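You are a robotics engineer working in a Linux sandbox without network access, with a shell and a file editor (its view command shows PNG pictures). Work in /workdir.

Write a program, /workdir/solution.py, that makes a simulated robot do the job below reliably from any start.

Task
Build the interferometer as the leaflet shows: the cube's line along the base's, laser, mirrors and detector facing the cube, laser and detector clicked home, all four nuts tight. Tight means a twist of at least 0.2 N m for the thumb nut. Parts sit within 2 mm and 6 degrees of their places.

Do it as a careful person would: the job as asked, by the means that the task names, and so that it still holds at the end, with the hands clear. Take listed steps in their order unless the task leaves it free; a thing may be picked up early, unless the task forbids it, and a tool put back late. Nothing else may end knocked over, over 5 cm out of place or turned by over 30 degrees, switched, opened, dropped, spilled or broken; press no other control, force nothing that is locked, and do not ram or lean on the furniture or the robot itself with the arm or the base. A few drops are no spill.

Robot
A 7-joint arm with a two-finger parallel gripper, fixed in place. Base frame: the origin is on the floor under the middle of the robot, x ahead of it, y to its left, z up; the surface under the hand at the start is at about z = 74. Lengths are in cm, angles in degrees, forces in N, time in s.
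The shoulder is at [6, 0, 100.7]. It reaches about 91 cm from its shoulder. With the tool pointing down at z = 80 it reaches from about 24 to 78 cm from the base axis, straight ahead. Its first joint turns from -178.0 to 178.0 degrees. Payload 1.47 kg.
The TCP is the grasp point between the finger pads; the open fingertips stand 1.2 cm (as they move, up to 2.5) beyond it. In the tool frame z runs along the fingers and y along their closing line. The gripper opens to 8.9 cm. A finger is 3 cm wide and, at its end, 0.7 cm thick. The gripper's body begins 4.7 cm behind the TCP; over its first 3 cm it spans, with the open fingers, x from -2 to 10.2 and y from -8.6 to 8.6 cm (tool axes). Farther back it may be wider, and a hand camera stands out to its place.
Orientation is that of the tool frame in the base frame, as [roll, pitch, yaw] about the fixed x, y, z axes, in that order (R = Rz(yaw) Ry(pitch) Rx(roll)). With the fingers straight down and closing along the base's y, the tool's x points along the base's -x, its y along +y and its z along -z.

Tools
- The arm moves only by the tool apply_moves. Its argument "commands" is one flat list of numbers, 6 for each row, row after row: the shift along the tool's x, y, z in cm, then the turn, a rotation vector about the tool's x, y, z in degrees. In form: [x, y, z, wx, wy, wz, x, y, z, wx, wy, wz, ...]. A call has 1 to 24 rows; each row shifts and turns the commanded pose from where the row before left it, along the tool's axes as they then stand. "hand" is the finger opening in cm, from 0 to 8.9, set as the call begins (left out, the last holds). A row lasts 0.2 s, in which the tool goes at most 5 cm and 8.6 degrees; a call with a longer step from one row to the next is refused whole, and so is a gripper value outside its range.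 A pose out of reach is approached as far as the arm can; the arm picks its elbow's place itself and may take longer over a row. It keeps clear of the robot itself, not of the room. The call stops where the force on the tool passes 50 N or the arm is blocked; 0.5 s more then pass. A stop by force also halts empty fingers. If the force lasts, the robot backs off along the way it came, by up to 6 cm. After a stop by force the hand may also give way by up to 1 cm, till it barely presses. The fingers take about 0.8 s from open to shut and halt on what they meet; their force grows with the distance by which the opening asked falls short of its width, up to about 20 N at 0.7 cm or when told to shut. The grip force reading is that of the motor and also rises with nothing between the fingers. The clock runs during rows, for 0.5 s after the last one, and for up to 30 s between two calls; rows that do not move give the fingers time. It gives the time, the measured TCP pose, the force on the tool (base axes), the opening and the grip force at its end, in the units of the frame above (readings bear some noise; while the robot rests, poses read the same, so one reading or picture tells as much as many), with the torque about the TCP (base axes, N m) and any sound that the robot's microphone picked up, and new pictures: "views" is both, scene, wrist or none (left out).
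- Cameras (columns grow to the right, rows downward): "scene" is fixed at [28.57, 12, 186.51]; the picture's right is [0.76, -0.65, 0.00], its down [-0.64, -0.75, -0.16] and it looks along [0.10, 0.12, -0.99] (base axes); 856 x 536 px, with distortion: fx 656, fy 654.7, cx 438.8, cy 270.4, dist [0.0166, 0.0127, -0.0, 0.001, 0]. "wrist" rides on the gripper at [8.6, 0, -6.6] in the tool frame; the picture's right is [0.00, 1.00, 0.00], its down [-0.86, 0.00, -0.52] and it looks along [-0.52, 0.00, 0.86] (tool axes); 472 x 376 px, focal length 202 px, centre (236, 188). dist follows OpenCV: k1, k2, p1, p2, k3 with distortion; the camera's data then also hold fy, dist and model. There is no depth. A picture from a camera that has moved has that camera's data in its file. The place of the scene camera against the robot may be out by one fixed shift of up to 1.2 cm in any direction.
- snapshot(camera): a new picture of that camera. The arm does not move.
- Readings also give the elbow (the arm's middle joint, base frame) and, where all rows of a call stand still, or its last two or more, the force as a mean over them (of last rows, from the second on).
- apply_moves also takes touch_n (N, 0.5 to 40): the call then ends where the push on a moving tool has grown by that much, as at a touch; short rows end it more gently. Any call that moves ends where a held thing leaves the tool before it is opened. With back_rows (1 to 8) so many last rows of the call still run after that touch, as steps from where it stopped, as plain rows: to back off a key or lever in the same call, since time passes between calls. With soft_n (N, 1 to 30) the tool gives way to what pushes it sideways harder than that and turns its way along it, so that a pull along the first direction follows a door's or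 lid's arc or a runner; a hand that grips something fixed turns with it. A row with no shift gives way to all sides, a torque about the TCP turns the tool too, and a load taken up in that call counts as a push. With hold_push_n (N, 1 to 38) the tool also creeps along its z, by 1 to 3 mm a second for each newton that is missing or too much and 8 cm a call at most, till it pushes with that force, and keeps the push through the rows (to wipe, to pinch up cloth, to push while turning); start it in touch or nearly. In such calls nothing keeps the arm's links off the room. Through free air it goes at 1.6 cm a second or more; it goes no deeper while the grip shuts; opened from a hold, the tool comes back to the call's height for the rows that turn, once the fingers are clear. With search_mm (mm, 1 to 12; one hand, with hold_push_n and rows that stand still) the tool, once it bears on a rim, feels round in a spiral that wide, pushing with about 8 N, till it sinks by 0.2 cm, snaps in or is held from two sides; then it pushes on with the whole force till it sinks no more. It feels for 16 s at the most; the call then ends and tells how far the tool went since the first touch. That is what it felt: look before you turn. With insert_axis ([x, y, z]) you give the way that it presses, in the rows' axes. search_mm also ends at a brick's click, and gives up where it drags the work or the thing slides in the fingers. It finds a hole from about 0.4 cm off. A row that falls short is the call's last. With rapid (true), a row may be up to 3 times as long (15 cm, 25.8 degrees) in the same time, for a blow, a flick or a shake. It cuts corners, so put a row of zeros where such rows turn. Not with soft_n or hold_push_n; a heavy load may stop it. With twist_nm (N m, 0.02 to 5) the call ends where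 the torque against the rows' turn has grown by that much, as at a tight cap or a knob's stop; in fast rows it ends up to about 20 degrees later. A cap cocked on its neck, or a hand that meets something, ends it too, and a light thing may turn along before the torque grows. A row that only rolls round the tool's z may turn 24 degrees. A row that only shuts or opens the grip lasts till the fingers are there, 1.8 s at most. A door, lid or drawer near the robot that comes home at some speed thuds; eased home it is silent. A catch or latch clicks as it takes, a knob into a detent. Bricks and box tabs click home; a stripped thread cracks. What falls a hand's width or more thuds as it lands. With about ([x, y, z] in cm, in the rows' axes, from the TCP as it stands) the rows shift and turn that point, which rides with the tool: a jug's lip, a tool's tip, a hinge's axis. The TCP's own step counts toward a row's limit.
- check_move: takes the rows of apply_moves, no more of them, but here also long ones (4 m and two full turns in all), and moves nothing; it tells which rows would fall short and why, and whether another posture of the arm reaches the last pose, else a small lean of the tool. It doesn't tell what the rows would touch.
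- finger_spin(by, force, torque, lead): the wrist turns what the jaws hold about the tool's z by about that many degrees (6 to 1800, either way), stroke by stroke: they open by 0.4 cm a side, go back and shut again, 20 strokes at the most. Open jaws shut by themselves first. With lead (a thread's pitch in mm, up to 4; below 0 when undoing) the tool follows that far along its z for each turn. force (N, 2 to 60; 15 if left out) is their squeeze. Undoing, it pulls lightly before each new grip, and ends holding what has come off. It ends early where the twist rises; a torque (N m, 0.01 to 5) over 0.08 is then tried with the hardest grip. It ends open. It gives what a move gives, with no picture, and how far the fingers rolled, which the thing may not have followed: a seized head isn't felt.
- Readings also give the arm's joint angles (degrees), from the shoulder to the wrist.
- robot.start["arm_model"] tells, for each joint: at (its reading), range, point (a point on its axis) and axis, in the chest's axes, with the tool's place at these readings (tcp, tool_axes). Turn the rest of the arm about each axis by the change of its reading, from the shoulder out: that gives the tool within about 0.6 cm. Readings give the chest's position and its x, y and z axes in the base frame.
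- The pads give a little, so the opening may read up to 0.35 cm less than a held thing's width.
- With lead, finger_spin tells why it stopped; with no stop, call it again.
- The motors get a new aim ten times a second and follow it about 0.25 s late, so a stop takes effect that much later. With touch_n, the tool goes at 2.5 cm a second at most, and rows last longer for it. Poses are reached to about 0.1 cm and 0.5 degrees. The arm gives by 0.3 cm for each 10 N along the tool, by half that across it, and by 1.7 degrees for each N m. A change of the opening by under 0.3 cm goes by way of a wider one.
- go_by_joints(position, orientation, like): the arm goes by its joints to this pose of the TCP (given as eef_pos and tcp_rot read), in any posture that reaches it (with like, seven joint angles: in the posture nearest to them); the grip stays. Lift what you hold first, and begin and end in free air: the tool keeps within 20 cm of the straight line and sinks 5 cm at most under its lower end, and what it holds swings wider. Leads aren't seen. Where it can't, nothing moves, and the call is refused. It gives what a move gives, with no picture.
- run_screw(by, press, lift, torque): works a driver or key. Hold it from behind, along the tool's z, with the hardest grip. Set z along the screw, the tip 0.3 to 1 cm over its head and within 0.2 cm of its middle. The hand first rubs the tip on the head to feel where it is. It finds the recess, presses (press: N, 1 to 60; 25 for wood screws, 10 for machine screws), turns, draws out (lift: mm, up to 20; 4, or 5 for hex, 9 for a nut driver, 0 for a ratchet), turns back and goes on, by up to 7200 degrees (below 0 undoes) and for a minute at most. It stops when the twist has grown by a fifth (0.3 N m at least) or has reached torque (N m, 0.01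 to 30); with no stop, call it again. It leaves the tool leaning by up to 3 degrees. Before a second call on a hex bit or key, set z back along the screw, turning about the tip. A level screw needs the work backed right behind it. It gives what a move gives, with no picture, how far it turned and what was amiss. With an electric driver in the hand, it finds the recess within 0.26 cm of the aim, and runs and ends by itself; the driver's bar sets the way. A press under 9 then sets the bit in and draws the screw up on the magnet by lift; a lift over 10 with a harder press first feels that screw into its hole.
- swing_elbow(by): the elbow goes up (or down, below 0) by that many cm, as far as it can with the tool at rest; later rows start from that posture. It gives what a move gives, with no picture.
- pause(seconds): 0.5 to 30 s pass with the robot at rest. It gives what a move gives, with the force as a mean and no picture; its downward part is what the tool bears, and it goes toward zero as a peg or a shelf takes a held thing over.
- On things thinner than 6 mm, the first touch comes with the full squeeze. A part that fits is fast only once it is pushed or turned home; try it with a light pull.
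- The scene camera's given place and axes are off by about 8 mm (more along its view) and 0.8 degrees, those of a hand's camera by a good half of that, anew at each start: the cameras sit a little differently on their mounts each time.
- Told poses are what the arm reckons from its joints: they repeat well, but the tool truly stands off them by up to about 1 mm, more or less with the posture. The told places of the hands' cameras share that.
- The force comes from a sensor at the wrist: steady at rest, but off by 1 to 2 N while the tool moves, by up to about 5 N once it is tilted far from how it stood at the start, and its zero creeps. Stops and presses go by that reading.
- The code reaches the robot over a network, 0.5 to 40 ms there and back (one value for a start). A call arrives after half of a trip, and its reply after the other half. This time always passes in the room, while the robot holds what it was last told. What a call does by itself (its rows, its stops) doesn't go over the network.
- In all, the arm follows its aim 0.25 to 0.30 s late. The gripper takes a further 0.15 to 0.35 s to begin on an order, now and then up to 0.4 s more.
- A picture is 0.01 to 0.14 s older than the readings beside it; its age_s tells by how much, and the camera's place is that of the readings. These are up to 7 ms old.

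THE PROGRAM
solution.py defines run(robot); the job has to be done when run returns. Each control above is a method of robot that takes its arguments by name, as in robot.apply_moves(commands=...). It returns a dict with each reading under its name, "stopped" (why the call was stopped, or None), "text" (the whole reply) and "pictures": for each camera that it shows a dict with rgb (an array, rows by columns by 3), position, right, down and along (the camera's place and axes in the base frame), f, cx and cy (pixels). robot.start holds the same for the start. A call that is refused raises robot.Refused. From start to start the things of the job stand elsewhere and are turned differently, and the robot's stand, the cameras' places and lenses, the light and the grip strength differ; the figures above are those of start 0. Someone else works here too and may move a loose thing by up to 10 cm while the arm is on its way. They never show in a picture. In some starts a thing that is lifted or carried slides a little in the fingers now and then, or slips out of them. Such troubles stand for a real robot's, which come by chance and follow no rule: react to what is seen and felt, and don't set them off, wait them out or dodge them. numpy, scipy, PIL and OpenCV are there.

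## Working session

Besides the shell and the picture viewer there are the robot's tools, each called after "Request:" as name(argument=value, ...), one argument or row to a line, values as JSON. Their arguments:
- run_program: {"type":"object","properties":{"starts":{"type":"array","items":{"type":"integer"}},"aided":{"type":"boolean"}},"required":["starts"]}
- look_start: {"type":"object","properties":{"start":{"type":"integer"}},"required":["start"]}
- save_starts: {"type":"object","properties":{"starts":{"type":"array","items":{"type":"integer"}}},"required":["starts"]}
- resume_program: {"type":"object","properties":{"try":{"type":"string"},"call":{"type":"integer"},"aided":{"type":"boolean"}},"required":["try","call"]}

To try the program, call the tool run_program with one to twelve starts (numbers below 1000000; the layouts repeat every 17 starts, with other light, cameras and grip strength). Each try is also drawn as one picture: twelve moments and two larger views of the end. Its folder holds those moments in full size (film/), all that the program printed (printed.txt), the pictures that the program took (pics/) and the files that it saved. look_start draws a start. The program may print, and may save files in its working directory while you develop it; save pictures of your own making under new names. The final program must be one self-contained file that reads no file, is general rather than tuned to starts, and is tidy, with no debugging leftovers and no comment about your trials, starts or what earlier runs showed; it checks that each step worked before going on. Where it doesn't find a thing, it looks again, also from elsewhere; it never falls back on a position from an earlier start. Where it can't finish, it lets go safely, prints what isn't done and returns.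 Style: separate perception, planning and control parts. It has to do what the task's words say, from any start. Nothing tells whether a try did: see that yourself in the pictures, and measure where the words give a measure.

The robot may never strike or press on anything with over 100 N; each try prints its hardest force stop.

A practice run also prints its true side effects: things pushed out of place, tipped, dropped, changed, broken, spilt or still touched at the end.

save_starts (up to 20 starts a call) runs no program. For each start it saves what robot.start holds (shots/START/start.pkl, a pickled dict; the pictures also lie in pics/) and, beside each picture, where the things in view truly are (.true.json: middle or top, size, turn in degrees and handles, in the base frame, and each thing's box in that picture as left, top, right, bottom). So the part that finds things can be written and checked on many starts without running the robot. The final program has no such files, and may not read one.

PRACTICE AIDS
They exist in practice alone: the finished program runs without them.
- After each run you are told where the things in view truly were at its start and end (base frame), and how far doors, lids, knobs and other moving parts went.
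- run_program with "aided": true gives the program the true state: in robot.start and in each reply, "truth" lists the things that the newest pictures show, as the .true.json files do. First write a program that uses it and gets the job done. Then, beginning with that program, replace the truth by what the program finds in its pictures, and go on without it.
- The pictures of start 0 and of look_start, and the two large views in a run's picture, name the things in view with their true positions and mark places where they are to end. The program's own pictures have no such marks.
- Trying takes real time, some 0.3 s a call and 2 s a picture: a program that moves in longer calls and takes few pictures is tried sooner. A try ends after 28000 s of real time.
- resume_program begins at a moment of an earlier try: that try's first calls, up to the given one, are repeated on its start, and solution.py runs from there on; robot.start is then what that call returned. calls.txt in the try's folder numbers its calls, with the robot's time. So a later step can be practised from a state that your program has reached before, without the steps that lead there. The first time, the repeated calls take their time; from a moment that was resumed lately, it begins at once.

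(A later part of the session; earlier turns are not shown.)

```bash
cd /workdir && cat src/00_head.py src/10_shapes.py src/12_kit.py
```

```text
"""Builds the table-top interferometer as its leaflet shows.

Lengths are in cm, angles in degrees, forces in N. The file has five parts: geometry, the shapes of
the kit, perception (wrist camera), planning (kinematics, clearances, grasps) and control (arm
motions and the assembly steps).
"""
import itertools
import math
from dataclasses import dataclass, field, replace
from functools import cache, cached_property

import cv2
import numpy as np
from scipy.optimize import least_squares
from scipy.spatial.transform import Rotation


# ======================================================================================
# Geometry
# ======================================================================================

EX, EY, EZ = np.eye(3)


class Trouble(Exception):
    """A step did not work out; the caller may look again and retry."""


class Lost(Exception):
    """The job cannot be finished."""


def unit(v):
    v = np.asarray(v, float)
    return v / np.maximum(np.linalg.norm(v, axis=-1, keepdims=True), 1e-12)


def turn(axis, degrees):
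    """Rotation matrix, or a stack of them for an array of angles."""
    return Rotation.from_rotvec(np.multiply.outer(np.radians(degrees), unit(axis))).as_matrix()


def angle_between(a, b):
    return math.degrees(math.acos(np.clip(unit(a) @ unit(b), -1, 1)))


def bearing(v):
    return math.degrees(math.atan2(v[1], v[0]))


def wrap(degrees, period=360):
    return (degrees + period / 2) % period - period / 2


def swing(a, b):
    """The least rotation that takes direction a to direction b."""
    axis = np.cross(a, b)
    if np.linalg.norm(axis) < 1e-9:
        axis = np.cross(a, EX if abs(unit(a)[0]) < 0.9 else EY)
    return turn(axis, angle_between(a, b))


class Pose:
    """A rigid transform."""

    def __init__(self, p=(0, 0, 0), R=np.eye(3)):
        self.p, self.R = np.array(p, float), np.array(R, float)

    def __matmul__(self, other):
        return Pose(self.p + self.R @ other.p, self.R @ other.R)

    def __call__(self, points):
        return np.asarray(points, float) @ self.R.T + self.p

    def inv(self):
        return Pose(-self.R.T @ self.p, self.R.T)

    def local(self, points):
        return (np.asarray(points, float) - self.p) @ self.R

    def shifted(self, shift):
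        return Pose(self.p + shift, self.R)

    def raised(self, height):
        return self.shifted(EZ * height)

    def nudged(self, twist):
        """Shifted by twist[:3] and turned about its own origin by twist[3:] (radians), outer axes."""
        return Pose(self.p + twist[:3], Rotation.from_rotvec(twist[3:]).as_matrix() @ self.R)

    def gap(self, other):
        """Distance and angle to another pose."""
        cosine = (np.trace(self.R.T @ other.R) - 1) / 2
        return float(np.linalg.norm(self.p - other.p)), math.degrees(math.acos(np.clip(cosine, -1, 1)))

    @property
    def yaw(self):
        return bearing(self.R[:, 0])

    @property
    def tilt(self):
        return angle_between(self.R[:, 2], EZ)


def level(p, yaw=0.0):
    return Pose(p, turn(EZ, yaw))


def hand_down(heading, lean=0.0):
    """Tool axes with the fingers down, the camera on the side 'heading', leaning towards it."""
    return turn(EZ, heading) @ turn(EY, lean) @ np.diag([1.0, -1.0, -1.0])


# ======================================================================================
# The kit: shapes, colours and places
# ======================================================================================

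# For each material: how far its hue strays, then the colours that it runs through on upright faces
# and on faces that are turned up to the light (white-balanced, the bench top at mid brightness).
MATERIALS = {
    "bench": (0.022, [(33, 44, 42), (49, 66, 65)], [(69, 92, 91), (85, 115, 113), (118, 150, 150)]),
    "floor": (0.018, [(17, 18, 17), (90, 91, 90)], [(120, 121, 120), (205, 207, 206)]),
    "board": (0.02, [(65, 65, 57), (139, 137, 128)], [(150, 148, 139), (177, 176, 165), (220, 220, 208)]),
    "pink": (0.025, [(62, 48, 47), (100, 80, 81)], [(110, 88, 90), (138, 112, 115), (165, 137, 139)]),
    "paper": (0.03, [(45, 46, 42), (101, 100, 94), (165, 164, 154)], [(101, 100, 94), (175, 174, 163)]),
    "steel": (0.025, [(23, 23, 22), (134, 134, 130)], [(60, 61, 60), (160, 160, 159), (250, 250, 250)]),
    "grey": (0.025, [(50, 57, 56), (75, 83, 82), (112, 119, 118)], [(125, 127, 126), (215, 215, 215)]),
    "white": (0.025, [(65, 72, 70), (135, 138, 135)], [(150, 152, 150), (235, 235, 232)]),
    "black": (0.045, [(6, 10, 9), (18, 24, 23), (34, 41, 38)], [(24, 27, 26), (72, 74, 72)]),
    "ink": (0.14, [(14, 14, 8), (40, 34, 18)], [(35, 32, 15), (75, 70, 45)]),
    "purple": (0.07, [(18, 18, 40), (30, 27, 59), (48, 38, 84)], [(64, 45, 96), (99, 73, 142), (165, 120, 225)]),
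    "blue": (0.07, [(9, 22, 40), (15, 35, 57), (26, 50, 82)], [(34, 56, 94), (56, 88, 143), (90, 138, 215)]),
    "red": (0.1, [(28, 10, 8), (48, 16, 13), (75, 25, 20)], [(105, 30, 24), (155, 50, 44), (225, 80, 70)]),
    "yellow": (0.1, [(42, 48, 10), (60, 66, 20), (90, 88, 26)], [(125, 108, 24), (190, 166, 45), (240, 222, 85)]),
    "brass": (0.1, [(36, 39, 18), (52, 54, 25), (80, 74, 34)], [(105, 84, 37), (149, 122, 58), (238, 208, 115)]),
    "orange": (0.09, [(55, 38, 20), (100, 62, 30)], [(150, 88, 38), (185, 110, 50), (215, 140, 80)]),
    "green": (0.06, [(12, 28, 19), (23, 47, 32), (32, 58, 40)], [(42, 76, 52), (66, 100, 75), (85, 125, 95)]),
    "pane": (0.06, [(28, 48, 50), (45, 72, 75), (95, 115, 115)], [(60, 80, 82), (140, 145, 145), (245, 245, 245)]),
    "glass": (0.045, [(26, 46, 48), (42, 69, 72), (75, 98, 100)], [(50, 80, 84), (105, 140, 145)]),
    "stroke": (0.03, [(25, 27, 26), (60, 62, 60)], [(45, 45, 43), (135, 135, 132)]),
    "silver": (0.04, [(60, 80, 80), (95, 115, 115)], [(95, 97, 95), (250, 252, 255)]),
    "ruby": (0.12, [(22, 6, 5), (35, 16, 15), (55, 30, 28)], [(35, 14, 13), (70, 22, 20), (230, 90, 80)]),
    "pins": (0.12, [(22, 36, 21), (60, 66, 40)], [(60, 85, 50), (150, 140, 70)]),
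    "any": None,
}
MATERIAL = {name: k for k, name in enumerate(MATERIALS)}
SURROUNDINGS = ("bench", "floor", "board", "pink", "paper", "steel")
# Upright faces are lit by what a part stands on: the bench, the foam board or the pink tray.
BOUNCES = [(0.6, (1, 1, 1)), (0.12, (1.45, 1.3, 1.22)), (0.12, (2, 1.6, 1.4)), (0.1, (1.18, 0.98, 0.99)), (0.06, (1.42, 0.9, 1))]


@dataclass
class Solid:
    """A box, or an upright cylinder if round; for clearances and for what hides what."""
    pose: Pose
    half: np.ndarray
    material: str = "any"
    round: bool = False

    def placed(self, pose):
        return Solid(pose @ self.pose, self.half, self.material, self.round)

    @property
    def corners(self):
        return self.pose(self.half * np.array(list(itertools.product((-1, 1), repeat=3))))

    def distance(self, points):
        """Signed distance of points from the surface."""
        over = np.abs(self.pose.local(points))
        if self.round:
            over = np.stack([np.hypot(over[..., 0], over[..., 1]), over[..., 2]], -1) - self.half[1:]
        else:
            over -= self.half
        return np.linalg.norm(np.maximum(over, 0), axis=-1) + np.minimum(over.max(-1), 0)

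    def entry(self, origin, rays):
        """How far along each ray the solid begins; infinite for a miss."""
        o, d = self.pose.local(origin), rays @ self.pose.R + 1e-9
        a, b = (-self.half - o) / d, (self.half - o) / d
        near, far = np.minimum(a, b), np.maximum(a, b)
        if self.round:
            dd, od = (d[..., :2] ** 2).sum(-1), d[..., :2] @ o[:2]
            root = np.sqrt(np.maximum(od ** 2 - dd * (o[:2] @ o[:2] - self.half[0] ** 2), 0))
            near[..., 0], far[..., 0] = (-od - root) / dd, (-od + root) / dd
        near, far = near.max(-1), far.min(-1)
        return np.where((near < far) & (near > 0), near, np.inf)


def block(low, high, material="any"):
    low, high = np.array(low, float), np.array(high, float)
    return Solid(Pose((low + high) / 2), np.abs(high - low) / 2, material)


def midpoints(length, step):
    n = max(1, round(length / step))
    return ((np.arange(n) + 0.5) / n - 0.5) * length


class Shape:
    """A thing's solids, its surface as coloured sample points, and its edges as sample points."""

    def __init__(self, name, step=0.16, edge_step=0.2):
        self.name, self.step, self.edge_step = name, step, edge_step
        self.solids = []
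        self.points, self.normals = np.zeros((0, 3)), np.zeros((0, 3))
        self.areas, self.materials = np.zeros(0), np.zeros(0, int)
        self.edges = np.zeros((0, 4, 3))        # point, tangent and the normals on either side
        self.smooth = np.zeros(0, bool)         # edges that show only as an outline

    def add_surface(self, points, normals, area, material):
        self.points = np.vstack([self.points, points])
        self.normals = np.vstack([self.normals, np.broadcast_to(normals, points.shape)])
        self.areas = np.r_[self.areas, np.full(len(points), area / len(points))]
        self.materials = np.r_[self.materials, np.full(len(points), MATERIAL[material])]

    def add_edge(self, points, tangents, left, right, smooth=False):
        self.edges = np.vstack([self.edges, np.stack(np.broadcast_arrays(points, tangents, left, right), 1)])
        self.smooth = np.r_[self.smooth, np.full(len(points), smooth)]

    def line(self, a, b, left, right, smooth=False):
        a, b = np.array(a, float), np.array(b, float)
        along = midpoints(np.linalg.norm(b - a) - self.edge_step / 2, self.edge_step)
        self.add_edge((a + b) / 2 + np.outer(along, unit(b - a)), unit(b - a), left, right, smooth)

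    def outline(self, corners, sense, foot=False):
        """The top (or foot) edges of upright faces round a level polygon, looking out (1) or in (-1)."""
        for a, b in zip(corners, np.roll(corners, -1, axis=0)):
            out = sense * unit((a + b) / 2 - corners.mean(0))
            self.line(a, b, out if foot else EZ, out, smooth=not foot)
        return self

    def box(self, size, material, centre=(0, 0, 0), edges=True):
        half, centre, axes = np.array(size) / 2, np.array(centre, float), np.eye(3)
        self.solids.append(Solid(Pose(centre), half, material))
        for k, side in itertools.product(range(3), (-1, 1)):
            i, j = (k + 1) % 3, (k + 2) % 3
            a, b = np.meshgrid(midpoints(size[i], self.step), midpoints(size[j], self.step))
            middle = centre + side * half[k] * axes[k]
            self.add_surface(middle + np.outer(a, axes[i]) + np.outer(b, axes[j]), side * axes[k],
                             size[i] * size[j], material)
            for other in (-1, 1) if edges else ():
                at = middle + other * half[i] * axes[i]
                self.line(at - half[j] * axes[j], at + half[j] * axes[j], side * axes[k], other * axes[i])
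        return self

    def cylinder(self, radius, height, material, centre=(0, 0, 0), axis=EZ, edges=True):
        frame = Pose(centre, swing(EZ, axis))
        self.solids.append(Solid(frame, np.array([radius, radius, height / 2]), material, True))
        step = min(self.step, radius / 2)
        spokes = turn(axis, midpoints(360, math.degrees(step / radius))) @ frame.R[:, 0]
        for z in midpoints(height, step):
            self.add_surface(frame.p + z * axis + radius * spokes, spokes,
                             2 * math.pi * radius * height / len(midpoints(height, step)), material)
        disc = np.array([(x, y, 0) for x in midpoints(2 * radius, step) for y in midpoints(2 * radius, step)
                         if math.hypot(x, y) < radius])
        for side in (-1, 1):
            self.add_surface(frame(disc + side * height / 2 * EZ), side * axis, math.pi * radius ** 2, material)
            if edges:
                self.add_edge(frame.p + side * height / 2 * axis + radius * spokes, np.cross(axis, spokes),
                              side * axis, spokes)
        for spoke in turn(axis, np.arange(0, 360, 10)) @ frame.R[:, 0] if edges else ():
            at = frame.p + radius * spoke
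            self.line(at - height / 2 * axis, at + height / 2 * axis,
                      turn(axis, 5) @ spoke, turn(axis, -5) @ spoke, smooth=True)
        return self

    def paint(self, normal, point, inside, material):
        on_face = (self.normals @ normal > 0.99) & (np.abs((self.points - point) @ normal) < 0.02)
        self.materials[on_face & inside] = MATERIAL[material]

    def patch(self, normal, corners, material, edges=True):
        """A convex mark on a flat face."""
        corners = np.array(corners, float)
        inside = np.ones(len(self.points), bool)
        for a, b in zip(corners, np.roll(corners, 1, axis=0)):
            across = np.cross(normal, b - a)
            inside &= (self.points - a) @ across * ((corners.mean(0) - a) @ across) >= 0
            if edges and min(solid.distance((a + b) / 2 - 0.2 * normal) for solid in self.solids) < -0.1:
                self.line(a, b, normal, normal)
        self.paint(normal, corners[0], inside, material)
        return self

    def spot(self, normal, centre, radius, material, edges=True):
        """A round mark on a flat face."""
        self.paint(normal, centre, np.linalg.norm(self.points - centre, axis=1) < radius, material)
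        if edges:
            count = max(8, round(2 * math.pi * radius / self.edge_step))
            spokes = turn(normal, np.arange(count) * 360 / count) @ swing(EZ, normal)[:, 0]
            self.add_edge(centre + radius * spokes, np.cross(normal, spokes), normal, normal)
        return self

    @property
    def half(self):
        return self.solids[0].half


def flat(x0, x1, y0, y1, z):
    return np.array([(x0, y0, z), (x1, y0, z), (x1, y1, z), (x0, y1, z)], float)


@dataclass(eq=False)
class Kind:
    """One sort of thing: its shape, the sides that it can have uppermost, and its symmetries."""
    shape: Shape
    ups: tuple = (EZ,)
    period: float = 360         # it looks the same after this turn about its own z; 0 if round
    reversible: bool = False    # it looks the same upside down
    tells: tuple = ()           # the materials that give it away
    faint: float = 7.0          # the least change of colour that counts as one of its edges
    footing: int = None         # how many of its solids it rests on, if not all
    handles: tuple = (0,)       # the solids that it may be held by

    @property
    def name(self):
        return self.shape.name

    @property
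    def half(self):
        return self.shape.half

    @property
    def radius(self):
        return float(np.linalg.norm(self.half[:2])) if self.period else float(self.half[0])

    def rest_height(self, R):
        """Height of the origin over the surface that the thing lies on with axes R."""
        depths = []
        for solid in self.shape.solids[:self.footing]:
            up = (R @ solid.pose.R)[2]
            across = math.hypot(up[0], up[1]) * solid.half[0] if solid.round else np.abs(up[:2]) @ solid.half[:2]
            depths.append(across + abs(up[2]) * solid.half[2] - R[2] @ solid.pose.p)
        return max(depths)


def slide(name, colour, window, pane="any"):
    shape = Shape(name).box((0.8, 2.4, 2.8), colour).spot(EZ, (0, 0, 1.4), 0.13, "any")
    shape.spot(-EZ, (0, 0, -1.4), 0.13, "any", edges=False)
    for side in (EX, -EX):
        shape.spot(side, 0.4 * side + 0.25 * EZ, window, "pane")
        if pane != "any":
            shape.spot(side, 0.4 * side + 0.25 * EZ, window - 0.17, pane, edges=False)
    return Kind(shape, (EZ, -EZ, EX, EY), 180, tells=(colour,))


def cube():
    shape = Shape("cube", 0.12).box((2, 2, 2.2), "glass").patch(EZ, flat(-1, 1, -1, 1, 1.1), "white", edges=False)
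    shape.patch(EZ, flat(-1.25, 1.25, -0.16, 0.16, 1.1) @ turn(EZ, -45), "any", edges=False)
    shape.patch(EZ, flat(-1.2, 1.2, -0.08, 0.08, 1.1) @ turn(EZ, -45), "stroke")
    return Kind(shape, (EZ, -EZ, EX, EY), 180, tells=("white",))


def mirror():
    shape = Shape("mirror").box((1.4, 2.6, 2.8), "black").patch(EZ, flat(0.35, 0.7, -1.3, 1.3, 1.4), "white")
    shape.spot(EX, (0.7, 0, 0.25), 1.05, "silver")
    for y, z in ((0.8, 0.75), (-0.8, -0.55)):
        shape.cylinder(0.28, 0.4, "brass", (-0.9, y, z), EX, edges=False)
        shape.spot(-EX, (-0.7, y, z), 0.35, "any", edges=False)
    return Kind(shape, (EZ, -EZ, EX, -EX, EY, -EY), tells=("black",))


def detector():
    shape = Shape("detector").box((0.8, 2.6, 2.8), "green").patch(EZ, flat(0.08, 0.4, -1.3, 1.3, 1.4), "white")
    shape.box((0.2, 1.0, 1.0), "black", (0.5, 0, 0.25), edges=False).spot(EX, (0.6, 0, 0.25), 0.35, "any", edges=False)
    shape.spot(EX, (0.4, 0, 0.25), 0.6, "any", edges=False)
    for side in (EX, -EX):
        pins = [0.4 * side + (0, y, z) for y, z in ((-1.1, -1.4), (1.1, -1.4), (1.1, -0.8), (-1.1, -0.8))]
        shape.patch(side, pins, "pins", edges=False)
    return Kind(shape, (EZ, -EZ, EX, -EX, EY, -EY), tells=("green",))


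def laser():
    shape = Shape("laser").box((2.8, 2, 2.6), "brass").patch(EZ, flat(-1.2, 1.2, -0.82, 0.82, 1.3), "yellow", edges=False)
    shape.patch(EZ, [(-0.8, -0.55, 1.3), (0.95, 0, 1.3), (-0.8, 0.55, 1.3)], "ink")
    shape.spot(EX, (1.4, 0, 0.35), 0.48, "ink").spot(EX, (1.4, 0, 0.35), 0.27, "red", edges=False)
    return Kind(shape, (EZ, -EZ, EX, -EX, EY, -EY), tells=("brass",))


def cartridge():
    shape = Shape("cartridge").cylinder(1.1, 2.6, "grey").spot(EZ, (0, 0, 1.3), 0.85, "orange")
    return Kind(shape, (EZ, -EZ, EX), 0, tells=("grey", "orange"))


def sleeve():
    shape = Shape("sleeve").cylinder(0.8, 3.6, "grey")
    for side in (EZ, -EZ):
        shape.spot(side, side * 1.8, 0.36, "any")
    return Kind(shape, (EZ, EX), 0, True, ("grey",))


def nut():
    """A knurled disc, the frame in its middle, on a narrower boss."""
    shape = Shape("nut").cylinder(1.25, 0.9, "brass").spot(EZ, (0, 0, 0.45), 0.275, "any")
    shape.cylinder(0.65, 0.45, "brass", (0, 0, -0.675)).spot(-EZ, (0, 0, -0.9), 0.275, "any")
    return Kind(shape, (EZ, -EZ, EX), 0, tells=("brass",))


def wall():
    shape = Shape("wall", 0.6, 0.6)
    for side in (-1, 1):
        shape.box((19.2, 0.4, 3.6), "black", (0, side * 7.7, 0), edges=False)
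        shape.box((0.4, 15.0, 3.6), "black", (side * 9.4, 0, 0), edges=False)
    for (x, y), sense in (((9.6, 7.9), 1), ((9.2, 7.5), -1)):
        shape.outline(flat(-x, x, -y, y, 1.8), sense).outline(flat(-x, x, -y, y, -1.8), sense, foot=True)
    return Kind(shape, period=180, reversible=True, handles=(0, 1, 2, 3))


def lid():
    top = LID_THICKNESS / 2
    shape = Shape("lid", 0.3, 0.4).box((24, 17, LID_THICKNESS), "any", edges=False)
    shape.solids[0].material = "pane"
    corners = np.array(flat(-12, 12, -8.5, 8.5, top))
    for a, b in zip(corners, np.roll(corners, -1, axis=0)):
        shape.line(a, b, EZ, EZ)
    shape.patch(EZ, flat(-8.05, -2.97, -6.33, -4.67, top), "yellow")
    shape.cylinder(KNOB_RADIUS, KNOB_HEIGHT, "black", (0, 0, top + KNOB_HEIGHT / 2))
    shape.solids.append(block((-8.2, -6.5, 0), (-2.8, -4.5, top + 0.01), "yellow"))
    return Kind(shape, tells=("black",), handles=(1,), faint=4.0)


def board():
    shape = Shape("board", 0.8, 0.8).box((24.8, 12, 0.8), "board")
    shape.solids += [block((x - 1.4, y - 1.8, 0.4), (x + 1.4, y + 1.8, 0.8), "board")
                     for x in np.arange(-2, 3) * 4.96 for y in (-3, 3)]
    return Kind(shape, period=180)


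def tray():
    shape = Shape("tray", 0.8, 0.8).box((23.7, 12.7, 0.4), "pink", edges=False)
    corners = flat(-11.85, 11.85, -6.35, 6.35, 0.65)
    shape.outline(corners, 1)
    for a, b in zip(corners, np.roll(corners, -1, axis=0)):
        shape.solids.append(block(a, (b - 0.4 * np.sign(a + b)) * (1, 1, 0), "pink"))
    return Kind(shape, period=180)


def leaflet():
    """A wedge-shaped stand; the frame lies in the middle of its face's lower edge."""
    shape = Shape("leaflet", 1.0, 1.0)
    up = turn(EX, LEAFLET_SLOPE)
    strip = np.array([(x, y, 0) for x in midpoints(42, 1.0) for y in np.arange(0.4, 4, 0.8)])
    shape.add_surface(strip @ up.T, up[:, 2], 42 * 4, "paper")
    shape.add_surface(-strip, EZ, -42 * 4, "paper")     # paper in front of the edge speaks against a pose
    shape.line((-21, 0, 0), (21, 0, 0), up[:, 2], up[:, 2])
    for x in (-21, 21):
        shape.line((x, 0, 0), up @ (x, 12, 0), up[:, 2], up[:, 2])
    shape.solids = [block((-21, 0, 0), (21, 16, 0.2), "paper"), Solid(Pose(up @ (0, 15, -8), up), np.array([21, 15, 8]), "paper")]
    return Kind(shape, footing=1)


def base():
    shape = Shape("base", 0.5, 0.25).box((24, 17, 1.4), "steel", (0, 0, -1.1), edges=False)
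    shape.box((18.2, 14.8, 0.4), "steel", (0, 0, -0.2), edges=False).outline(flat(-12, 12, -8.5, 8.5, -0.48), 1)
    for kind, seat in SOCKETS:
        floor = level(seat.p * (1, 1, 0), seat.yaw)
        shape.solids.append(Solid(floor.raised(RIM / 2), np.r_[kind.half[:2] + 0.35, RIM / 2], "steel", not kind.period))
        for grow, sense, z in ((0.35, 1, RIM - 0.06), (0.35, 1, 0), (0.04, -1, RIM - 0.06)) if kind.period else ():
            x, y = kind.half[:2] + grow
            shape.outline(floor(flat(-x, x, -y, y, z)), sense, foot=not z)
    for stud in STUDS:
        shape.cylinder(0.27, STUD_TOP - PLATE_TOP, "any", stud + (STUD_TOP + PLATE_TOP) / 2 * EZ)
    for dot in DOTS:
        shape.spot(EZ, dot, DOT_RADIUS, "any")
    return Kind(shape)


# The base's frame lies in the middle of its deck, with x from the laser to the cube.
DECK_HEIGHT, PLATE_TOP, STUD_TOP, RIM = 1.8, -0.4, 4.8, 0.5
LID_THICKNESS, KNOB_RADIUS, KNOB_HEIGHT, LEAFLET_SLOPE = 0.5, 1.2, 2.2, 58.6
STUDS = np.array(flat(-10.85, 10.85, -7.34, 7.34, 0))
DOTS = np.array([(-7.042, -2.18, 0), (-3.912, -2.18, 0), (-1.369, -2.18, 0),
                 (5.03, 3.016, 0), (5.03, -3.211, 0), (5.03, -5.838, 0)])
DOT_RADIUS = 0.42
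DOT_COLOURS = [(180, 153, 82), (115, 82, 158), (65, 102, 172), (198, 171, 52), (178, 56, 51), (60, 140, 72)]

CUBE, MIRROR, DETECTOR, LASER, CARTRIDGE = cube(), mirror(), detector(), laser(), cartridge()
LENS, APERTURE = slide("lens", "blue", 0.93), slide("aperture", "purple", 0.3)
FILTER, WAVE_PLATE = slide("filter", "red", 0.97, "ruby"), slide("wave plate", "yellow", 0.8)
SLEEVE, NUT = sleeve(), nut()
WALL, LID, BOARD, TRAY, LEAFLET = wall(), lid(), board(), tray(), leaflet()

# The leaflet's steps in their order; a part's x is the way that it faces.
SOCKETS = [(kind, level((x, y, kind.half[2]), yaw)) for kind, x, y, yaw in (
    (CUBE, 2.6, 0, 0), (MIRROR, 7.4, 0, 180), (MIRROR, 2.6, 5.8, -90), (DETECTOR, 2.6, -6, 90), (LASER, -7.2, 0, 0),
    (LENS, -1.4, 0, 0), (APERTURE, -4, 0, 0), (CARTRIDGE, -5.5, 4.7, 0), (FILTER, 2.6, -3.3, 90),
    (WAVE_PLATE, 2.6, 3.1, 90))]
STEPS = (SOCKETS + [(SLEEVE, level(stud + (PLATE_TOP + 1.8) * EZ)) for stud in STUDS]
         + [(WALL, level((0, 0, PLATE_TOP + 1.8))), (LID, level((0, 0, PLATE_TOP + 3.6 + LID_THICKNESS / 2)))]
         + [(NUT, level(stud + (PLATE_TOP + 4.5 + LID_THICKNESS) * EZ)) for stud in STUDS[[0, 2, 1, 3]]])
# How high over its seat a part first meets the base, where that is not at a socket's rim.
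ENTRY_HEIGHTS = {SLEEVE: STUD_TOP - PLATE_TOP, WALL: -PLATE_TOP, LID: STUD_TOP - PLATE_TOP - 3.6,
                 NUT: STUD_TOP - PLATE_TOP - 3.6 - LID_THICKNESS}
BASE = base()
SMALL_KINDS = list(dict.fromkeys(kind for kind, _ in STEPS if kind not in (WALL, LID)))


def finger_reach(width):
    """How far the fingertips stand beyond the TCP; they swing on links as they close."""
    return math.sqrt(5.5 ** 2 - (width / 2 - 0.9) ** 2) - 3.0


def hand_solids(width, shut=None):
    """The gripper in the tool's frame; given 'shut', all that it sweeps as it closes to that width."""
    inner = (width if shut is None else shut) / 2
    tip, y = max(finger_reach(width), finger_reach(2 * inner)), width / 2
    fingers = [((1.5, inner, tip - 3.9), (-1.5, y + 0.7, tip)), ((0.9, y, tip - 4.2), (-0.9, y + 1.3, tip - 1.25)),
               ((1.6, y, tip - 5.5), (-1.6, y + 1.9, tip - 3.9)), ((1.6, y - 0.5, -8), (-1.6, y + 4.2, tip - 5.2))]
    return ([block(np.multiply(a, (1, side, 1)), np.multiply(b, (1, side, 1))) for a, b in fingers for side in (1, -1)]
            + [block((-2, -5, -8), (2, 5, -4.6)), block((-4.5, -5.5, -29), (4.5, 5.5, -8))])


CAMERA_POD = block((2, -3, -14), (10.8, 3, -4.5))
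CAMERA_SEAT = np.array([8.6, 0, -6.6])
WIDE_OPEN = 8.8
NOMINAL_TABLE = 74.0
BLANKET = 4.2       # no small loose part stands much higher than this over the bench
```

```bash
cd /workdir && cat src/20_view.py src/22_fit.py
```

```text
# ======================================================================================
# Perception
# ======================================================================================

def log_colour(rgb):
    """Brightness and hue (three numbers that sum to zero) on a log scale."""
    logs = np.log(np.asarray(rgb, np.float32) + 20)
    brightness = logs.mean(-1, keepdims=True)
    return brightness[..., 0], logs - brightness


def likelihood_table(levels=64):
    """Log-likelihood of every colour (axes red, green, blue, flattened) for each material, in the
    shade and in the light."""
    scale = (np.arange(levels) + 0.5) * 256 / levels
    brightness, hue = log_colour(np.stack(np.meshgrid(scale, scale, scale, indexing="ij"), -1).reshape(-1, 3))
    grain = 1.8 / np.exp(brightness)

    def density(stray, colours):
        ramp, tints = log_colour(colours)
        spread = np.hypot(stray, grain)
        off_hue = sum((hue[:, k] - np.interp(brightness, ramp, tints[:, k])) ** 2 for k in range(3)) / spread ** 2
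        beyond = (brightness - np.clip(brightness, ramp[0], ramp[-1])) / 0.13
        return 0.27 / spread ** 2 / (ramp[-1] - ramp[0] + 0.3) * (1 + off_hue / 5) ** -3.5 * np.exp(-beyond ** 2 / 2)

    table = np.zeros((len(MATERIALS), 2, levels ** 3), np.float32)
    for k, (name, entry) in enumerate(MATERIALS.items()):
        if entry:
            stray, side, top = entry
            bounces = [(1, (1, 1, 1))] if name in SURROUNDINGS else BOUNCES
            shade = sum(share * density(stray, np.multiply(side, gain)) for share, gain in bounces)
            light = density(stray, top)
            table[k] = np.log([shade + 0.08 * light + 0.05, light + 0.08 * shade + 0.05])
    return table


LIKELIHOOD = likelihood_table()
ANY_LIGHT = LIKELIHOOD.max(1) - 0.3


@dataclass
class Optics:
    """What the robot learns about its wrist camera: its true seat and its colour cast."""
    correction: Pose = field(default_factory=Pose)
    balance: np.ndarray = field(default_factory=lambda: np.ones(3))


class View:
    """One picture of the wrist camera, with the tool's pose and opening at that moment."""

    def __init__(self, picture, tool, width, optics):
        self.rgb = np.ascontiguousarray(picture["rgb"])
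        axes = np.array([picture["right"], picture["down"], picture["along"]], float).T
        self.told = Pose(picture["position"], Rotation.from_matrix(axes).as_matrix())
        self.f, self.centre = picture["f"], np.array([picture["cx"], picture["cy"]], float)
        self.tool, self.width, self.optics = tool, width, optics
        self.size = self.rgb.shape[1::-1]

    @property
    def camera(self):
        return self.told @ self.optics.correction

    @cached_property
    def tone(self):
        """The picture without its colour cast, exposed so that the bench top has a set brightness."""
        rgb = self.rgb * self.optics.balance.astype(np.float32)
        red, green, blue = rgb[::4, ::4].reshape(-1, 3).T + 1
        bench = (green > 1.2 * red) & (green < 1.6 * red) & (np.abs(blue / green - 1) < 0.08) & (green > 45)
        return rgb * float(np.clip(115 / np.median(green[bench]), 0.75, 1.35) if bench.mean() > 0.05 else 1)

    @cached_property
    def codes(self):
        """Each pixel's column in the likelihood table."""
        levels = np.clip(self.tone / 4, 0, 63).astype(np.int32)
        return (levels[..., 0] * 64 + levels[..., 1]) * 64 + levels[..., 2]

    def project(self, points, camera=None):
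        local = (camera or self.camera).local(points)
        return self.centre + self.f * local[..., :2] / np.maximum(local[..., 2:], 0.5)

    def rays(self):
        """Every pixel's ray, of unit depth."""
        u, v = np.meshgrid(*[(np.arange(n) - c) / self.f for n, c in zip(self.size, self.centre)])
        return np.dstack([u, v, np.ones_like(u)]) @ self.camera.R.T

    def sample(self, image, points, outside=0):
        uv = self.project(points).astype(np.float32)
        return cv2.remap(image, uv[..., 0], uv[..., 1], cv2.INTER_LINEAR, borderValue=outside)

    def cast(self, solids):
        """Depth and material, pixel by pixel, of the nearest of the solids."""
        camera, rays = self.camera, self.rays()
        depth, material = np.full(rays.shape[:2], np.inf), np.full(rays.shape[:2], MATERIAL["any"])
        for solid in solids:
            corners = solid.corners
            if camera.local(corners)[:, 2].max() < 0.5:
                continue
            pixels = self.project(corners)
            (u0, v0), (u1, v1) = np.clip([pixels.min(0), pixels.max(0) + 2], 0, self.size).astype(int)
            if u1 > u0 and v1 > v0:
                entry, window = solid.entry(camera.p, rays[v0:v1, u0:u1]), np.s_[v0:v1, u0:u1]
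                material[window][entry < depth[window]] = MATERIAL[solid.material]
                depth[window] = np.minimum(depth[window], entry)
        return depth, material

    @cached_property
    def hand_depth(self):
        depth = self.cast([solid.placed(self.tool) for solid in hand_solids(self.width)[:-1]])[0]
        return cv2.erode(np.minimum(depth, 999).astype(np.float32), np.ones((3, 3)))


@dataclass(eq=False)
class Thing:
    kind: Kind
    pose: Pose
    built_in: bool = False
    weight: float = 0.0         # how strongly the pictures speak for it

    @property
    def solids(self):
        return [solid.placed(self.pose) for solid in self.kind.shape.solids]


class World:
    """What is known of the bench and the things on it."""

    def __init__(self, base_pose):
        self.base = Thing(BASE, base_pose)
        self.things = [self.base]
        self.leads = []             # further guesses at where small things lie
        self.table = base_pose.p[2] - DECK_HEIGHT
        self.outline = base_pose(flat(-75, 75, -35, 55, 0))[:, :2]

    def loose(self, kind):
        return [thing for thing in self.things if thing.kind is kind and not thing.built_in]

    def wanted(self, kind):
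        """How many of a kind are not built in yet."""
        return sum(other is kind for other, _ in STEPS) - sum(t.kind is kind and t.built_in for t in self.things)

    def inset(self, points):
        """How far points lie inside the bench top's outline."""
        sides = unit(np.roll(self.outline, -1, axis=0) - self.outline)
        inward = sides[:, ::-1] * (-1, 1)
        return (np.asarray(points)[..., :2] @ inward.T - (self.outline * inward).sum(1)).min(-1)

    def open_to(self, points, margin):
        """Whether points lie that far inside the bench top's outline, and not behind the leaflet."""
        inside = self.inset(points) > margin
        for stand in self.loose(LEAFLET):
            x, y, _ = np.moveaxis(stand.pose.local(points), -1, 0)
            inside &= (np.abs(x) > 25 + margin) | (y < -margin - 1.5)
        return inside

    def support(self, points, without=None):
        """Height of what a small thing at these points would rest on."""
        points = np.asarray(points, float)
        height = np.full(points.shape[:-1], self.table)
        for thing in self.things:
            if thing.kind in (BOARD, TRAY, LID, BASE) and thing is not without:
                for solid in thing.solids[:2 if thing.kind is BASE else 1]:
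                    over = np.all(np.abs(solid.pose.local(points)[..., :2]) < solid.half[:2], axis=-1)
                    height = np.where(over, np.maximum(height, solid.pose.p[2] + solid.half[2]), height)
        return height

    def move_base(self, pose):
        for thing in self.things:
            if thing.built_in:
                thing.pose = pose @ self.base.pose.inv() @ thing.pose
        self.base.pose = pose


class Sight:
    """A view set against what the world already explains; evidence of 100 is a clear yes."""

    def __init__(self, view, world, without=()):
        self.view, self.camera = view, view.camera
        depth, material = view.cast([s for thing in world.things if thing not in without for s in thing.solids])
        rays = view.rays()[::2, ::2]
        ground = self.camera.p + rays * ((world.table - self.camera.p[2]) / np.minimum(rays[..., 2:], -1e-3))
        bench = cv2.resize((world.inset(ground) > 0.2).astype(np.uint8), view.size) > 0
        material = np.where(np.isinf(depth), np.where(bench, MATERIAL["bench"], MATERIAL["floor"]), material)
        self.depth = np.minimum(depth, view.hand_depth).astype(np.float32)
        background = ANY_LIGHT[MATERIAL["bench"]][view.codes] - 1
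        for k in np.unique(material):
            near = cv2.dilate((material == k).astype(np.uint8), np.ones((5, 5))) > 0
            background[near] = np.maximum(background[near], ANY_LIGHT[k][view.codes[near]])
        self.background, self.planes = background, {}
        self.depth[[0, -1]] = self.depth[:, [0, -1]] = 0

    def evidence(self, material):
        """Two pictures, for shade and for light, of how much better the material fits than the background."""
        if material not in self.planes:
            planes = np.clip((LIKELIHOOD[material][:, self.view.codes] - self.background) * 20, -100, 120).astype(np.int8)
            planes[:, self.view.hand_depth < 99] = 0
            planes[0] *= material != MATERIAL["silver"]
            self.planes[material] = planes
        return self.planes[material]

    def stacked(self, materials):
        if materials not in self.planes:
            self.planes[materials] = np.stack([self.evidence(material) for material in materials]).ravel()
        return self.planes[materials]

    def worth(self, point):
        """How much this sight shows of a small thing at the point; 0 if it is hidden."""
        u, v = np.round(self.view.project(point)).astype(int)
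        depth = self.camera.local(point)[2]
        if not (8 <= u < self.view.size[0] - 8 and 8 <= v < self.view.size[1] - 8 and depth > 3):
            return 0.0
        return float(np.mean(self.depth[v - 8:v + 9:4, u - 8:u + 9:4] > depth - 1.5)) / np.sum((point - self.camera.p) ** 2)


def colour_scores(shape, places, turns, sights, count=None):
    """For a batch of poses: the pixels that speak for the shape less those against it, and all its pixels."""
    chosen = np.flatnonzero(shape.materials != MATERIAL["any"])
    share = 1.0
    if count and count < len(chosen):
        share = len(chosen) / count
        chosen = np.random.default_rng(0).choice(chosen, count, replace=False)
    points, normals = shape.points[chosen].astype(np.float32), shape.normals[chosen].astype(np.float32)
    offsets, areas = (points * normals).sum(1), (shape.areas[chosen] * share).astype(np.float32)
    materials, which = np.unique(shape.materials[chosen], return_inverse=True)
    scores, seen = np.zeros(len(places)), np.zeros(len(places))
    for start, sight in itertools.product(range(0, len(places), 400), sights):
        view, part = sight.view, slice(start, start + 400)
        if sight is sights[0]:
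            rows = 2 * which + (turns[part, 2] @ normals.T > 0.55)
        (width, height), (cx, cy) = view.size, view.centre.astype(np.float32) + 0.5
        R = (sight.camera.R.T @ turns[part]).astype(np.float32)
        p = sight.camera.local(places[part]).astype(np.float32)
        x, y, z = [R[:, k] @ points.T + p[:, k:k + 1] for k in range(3)]
        scale = np.float32(view.f) / np.maximum(z, 1)
        pixel = (np.clip(y * scale + cy, 0, height - 1).astype(np.int32) * width
                 + np.clip(x * scale + cx, 0, width - 1).astype(np.int32))
        facing = np.maximum(-np.einsum("nij,ni->nj", R, p) @ normals.T - offsets, 0)
        weight = facing * areas * scale * scale * scale * (sight.depth.ravel()[pixel] > np.maximum(z - 0.6, 1))
        scores[part] += (weight * sight.stacked(tuple(materials))[pixel + rows * (width * height)]).sum(1) / view.f
        seen[part] += weight @ (areas > 0) / view.f
    return scores / 100, seen


def climb(shape, pose, sights, spread, rounds=8, count=500, axes=np.eye(3)):
    """Improves the pose's colour score by trying ever smaller random changes (three shifts, three turns)."""
    random, spread = np.random.default_rng(1), np.r_[spread[:3], np.radians(spread[3:])]
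    for _ in range(rounds):
        twists = random.normal(size=(24, 6)) * spread @ np.kron(np.eye(2), axes).T
        twists = np.vstack([twists, -twists, np.zeros(6)])
        turns = Rotation.from_rotvec(twists[:, 3:]).as_matrix() @ pose.R
        scores = colour_scores(shape, pose.p + twists[:, :3], turns, sights, count)[0]
        best = np.argsort(-scores)[:6]
        weights = np.array([6, 4, 3, 2, 1, 1]) * (scores[best] >= scores[-1])
        pose, spread = pose.nudged(weights @ twists[best] / weights.sum()), spread * 0.8
    return pose


@dataclass
class Match:
    """A pose found for a kind of thing, its colour score, and that score per pixel."""
    kind: Kind
    pose: Pose
    score: float
    quality: float
    edges: float = 0.0

    @property
    def merit(self):
        """The score, with found edges and the usual way up counting for it."""
        return self.score * (0.5 + self.edges) * (1.06 if self.pose.tilt < 30 else 1)


def rate(kind, pose, sights):
    scores, seen = colour_scores(kind.shape, pose.p[None], pose.R[None], sights)
    return Match(kind, pose, scores[0], scores[0] / (seen[0] + 10))


def resting_turns(kind, step, ups):
    """The ways in which a kind can lie on a level surface, in steps of yaw."""
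    turns = []
    for up in ups:
        span = (kind.period or step) if abs(up[2]) > 0.99 else 360
        turns += list(turn(EZ, np.arange(0, span, step)) @ swing(up, EZ))
    return np.array(turns)


def grid_around(point, radius, step):
    steps = np.arange(-round(radius / step), round(radius / step) + 1) * step
    return np.array([(point[0] + x, point[1] + y, 0) for x in steps for y in steps if math.hypot(x, y) <= radius + 1e-6])


def search(kind, spots, sights, cell, yaw_step, keep, count, ups=None):
    """The best resting poses of a kind over the spots (points of the surface that it lies on)."""
    turns = resting_turns(kind, yaw_step, ups or kind.ups)
    places = (spots[None] + np.array([kind.rest_height(R) for R in turns])[:, None, None] * EZ).reshape(-1, 3)
    turns = np.repeat(turns, len(spots), axis=0)
    scores, matches = colour_scores(kind.shape, places, turns, sights, count)[0], []
    while len(matches) < keep and np.isfinite(scores).any():
        best = scores.argmax()
        pose = climb(kind.shape, Pose(places[best], turns[best]), sights, np.array([cell, cell, 0, 0, 0, yaw_step]) * 0.6)
        matches.append(rate(kind, pose, sights))
        if kind.period:
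            twins = turns[best] @ turn(EZ, np.arange(0, 360, kind.period))
            alike = np.einsum("nij,kij->nk", turns, twins).max(1) > 1 + 2 * math.cos(math.radians(2.5 * yaw_step))
        else:
            along = turns[:, :, 2] @ turns[best][:, 2]
            alike = (np.abs(along) if kind.reversible else along) > math.cos(math.radians(2.5 * yaw_step))
        scores[alike & (np.linalg.norm(places - places[best], axis=1) < 4 * cell)] = -np.inf
    return sorted(matches, key=lambda match: -match.merit)


def best_sights(sights, point, count):
    ranked = sorted(((sight.worth(point), k) for k, sight in enumerate(sights)), reverse=True)
    return [sights[k] for worth, k in ranked[:count] if worth > 0]


def search_near(kind, point, sights, world, radius=1.0, keep=3):
    spots = grid_around(point, radius, 0.5)
    spots[:, 2] = world.table if kind is LID else world.support(spots)
    return search(kind, spots, sights, 0.5, 6 if kind is LID else 20, keep, 120)


def bench_grid(world, cell, centre=np.zeros(3), radius=np.inf):
    """Points of the bench top round a centre, as a grid along the base's axes."""
    corners = world.base.pose.local(np.c_[world.outline, np.zeros(len(world.outline))])
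    middle = world.base.pose.local(centre)
    low, high = np.maximum(corners.min(0) - 2, middle - radius), np.minimum(corners.max(0) + 2, middle + radius)
    x, y = np.meshgrid(*[np.arange(low[k], max(high[k], low[k] + 2), cell) for k in (0, 1)])
    return world.base.pose(np.dstack([x, y, np.full(x.shape, -DECK_HEIGHT)]))


def blobs(material, sights, world, centre, radius, least=0.08):
    """Places where unexplained pixels of a material gather, the strongest first."""
    grid = bench_grid(world, 0.4, centre, radius + 3)
    grid[..., 2] = world.support(grid)
    best = np.zeros(grid.shape[:2], np.float32)
    for height in (0.8, 2.2):
        total, weight = np.zeros_like(best), np.zeros_like(best)
        for sight in sights:
            points = grid + height * EZ
            free = sight.view.sample(sight.depth, points) > sight.camera.local(points)[..., 2] - 1
            near = free / (np.sum((points - sight.camera.p) ** 2, axis=2) / 900) ** 2
            total += near * sight.view.sample(sight.evidence(MATERIAL[material]).max(0).clip(0).astype(np.float32), points)
            weight += near
        mean = total / (weight + 0.1) / 100
        best = np.maximum(best, cv2.GaussianBlur(mean, (0, 0), 1.3) - cv2.GaussianBlur(mean, (0, 0), 6))
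    peaks = (best >= cv2.dilate(best, np.ones((7, 7)))) & (best > least) & world.open_to(grid, -1.5)
    peaks &= np.linalg.norm((grid - centre)[..., :2], axis=2) < radius
    return grid[peaks][np.argsort(-best[peaks])]


def match_edges(view, shape, pose, reach, depth=None):
    """For the shape's visible edge points: the points, the picture's normals, the offsets along them
    to the strongest change of colour nearby, and how strong that is."""
    camera = view.camera
    edges = shape.edges @ pose.R.T
    points = edges[:, 0] + pose.p
    facing = np.einsum("nkj,nj->nk", edges[:, 2:], unit(camera.p - points))
    shown = np.where(shape.smooth, facing[:, 0] * facing[:, 1] < 0, facing.max(1) > 0.12)
    pixels = view.project(points)
    shown &= np.all((pixels > reach + 2) & (pixels < np.array(view.size) - reach - 3), axis=1)
    if depth is not None:
        u, v = np.round(pixels[shown]).astype(int).T
        shown[shown] = depth[v, u] > camera.local(points[shown])[:, 2] - 0.3
    points, pixels = points[shown], pixels[shown]
    if not len(points):
        return points, pixels, np.zeros(0), np.zeros(0)
    along = unit(view.project(points + 0.05 * edges[shown, 1]) - pixels)
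    across = along[:, ::-1] * [1, -1]
    steps = np.arange(-reach - 1, reach + 1.01, 0.5)
    profile = 0
    for aside in (-1, 0, 1):
        uv = ((pixels + aside * along)[:, None] + steps[:, None] * across[:, None]).astype(np.float32)
        profile = profile + cv2.remap(view.tone, uv[..., 0], uv[..., 1], cv2.INTER_CUBIC) / 3
    change = np.linalg.norm(profile[:, 2:] - profile[:, :-2], axis=2)
    before, here, after, steps = change[:, :-2], change[:, 1:-1], change[:, 2:], steps[2:-2]
    peaks = here * (here >= before) * (here >= after) * np.exp(-(steps / reach) ** 2)
    pick = np.arange(len(points)), peaks.argmax(1)
    bend = np.minimum(before[pick] - 2 * here[pick] + after[pick], -1e-6)
    offsets = steps[pick[1]] + np.clip(0.25 * (before[pick] - after[pick]) / bend, -0.25, 0.25)
    return points, across, offsets, here[pick] * (peaks[pick] > 0)


def fit_edges(shape, pose, sights, slack, axes=np.eye(3), reaches=(3, 2.5, 2, 1.5, 1.5), faint=7.0):
    """Moves the pose till the shape's edges lie on those of the pictures.

    sights are (view, depth of what may hide the shape); slack is how far the pose may stray, three
    shifts and three turns along the given axes. Returns the pose and the share of edges found.
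    """
    frame = np.kron(np.eye(2), axes)
    stiffness = frame @ np.diag(1 / np.r_[slack[:3], np.radians(slack[3:])] ** 2) @ frame.T
    strayed, support = np.zeros(6), 0.0
    for reach in reaches:
        rows, offsets, strengths = [], [], []
        for view, depth in sights:
            points, across, offset, strength = match_edges(view, shape, pose, reach, depth)
            camera = view.camera
            local = camera.local(points)
            slope = np.c_[across, -(across * local[:, :2]).sum(1) / local[:, 2]] * view.f / local[:, 2:] @ camera.R.T
            rows.append(np.c_[slope, np.cross(points - pose.p, slope)])
            offsets.append(offset)
            strengths.append(strength)
        J, offsets, strengths = np.vstack(rows), np.concatenate(offsets), np.concatenate(strengths)
        if len(J) < 8:
            return pose, 0.0
        trust = np.clip((strengths / faint - 0.5) / 1.5, 0, 1)
        step = np.zeros(6)
        for scale in (1, 0.5, 0.3, 0.25):
            weight = trust / (1 + ((offsets - J @ step) / (scale * reach)) ** 2)
            step = np.linalg.solve(J.T * weight @ J + stiffness, J.T * weight @ offsets - stiffness @ strayed)
        pose, strayed = pose.nudged(step), strayed + step
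        support = float(np.mean(trust * np.exp(-((offsets - J @ step) / 0.7) ** 2)))
    return pose, support
```

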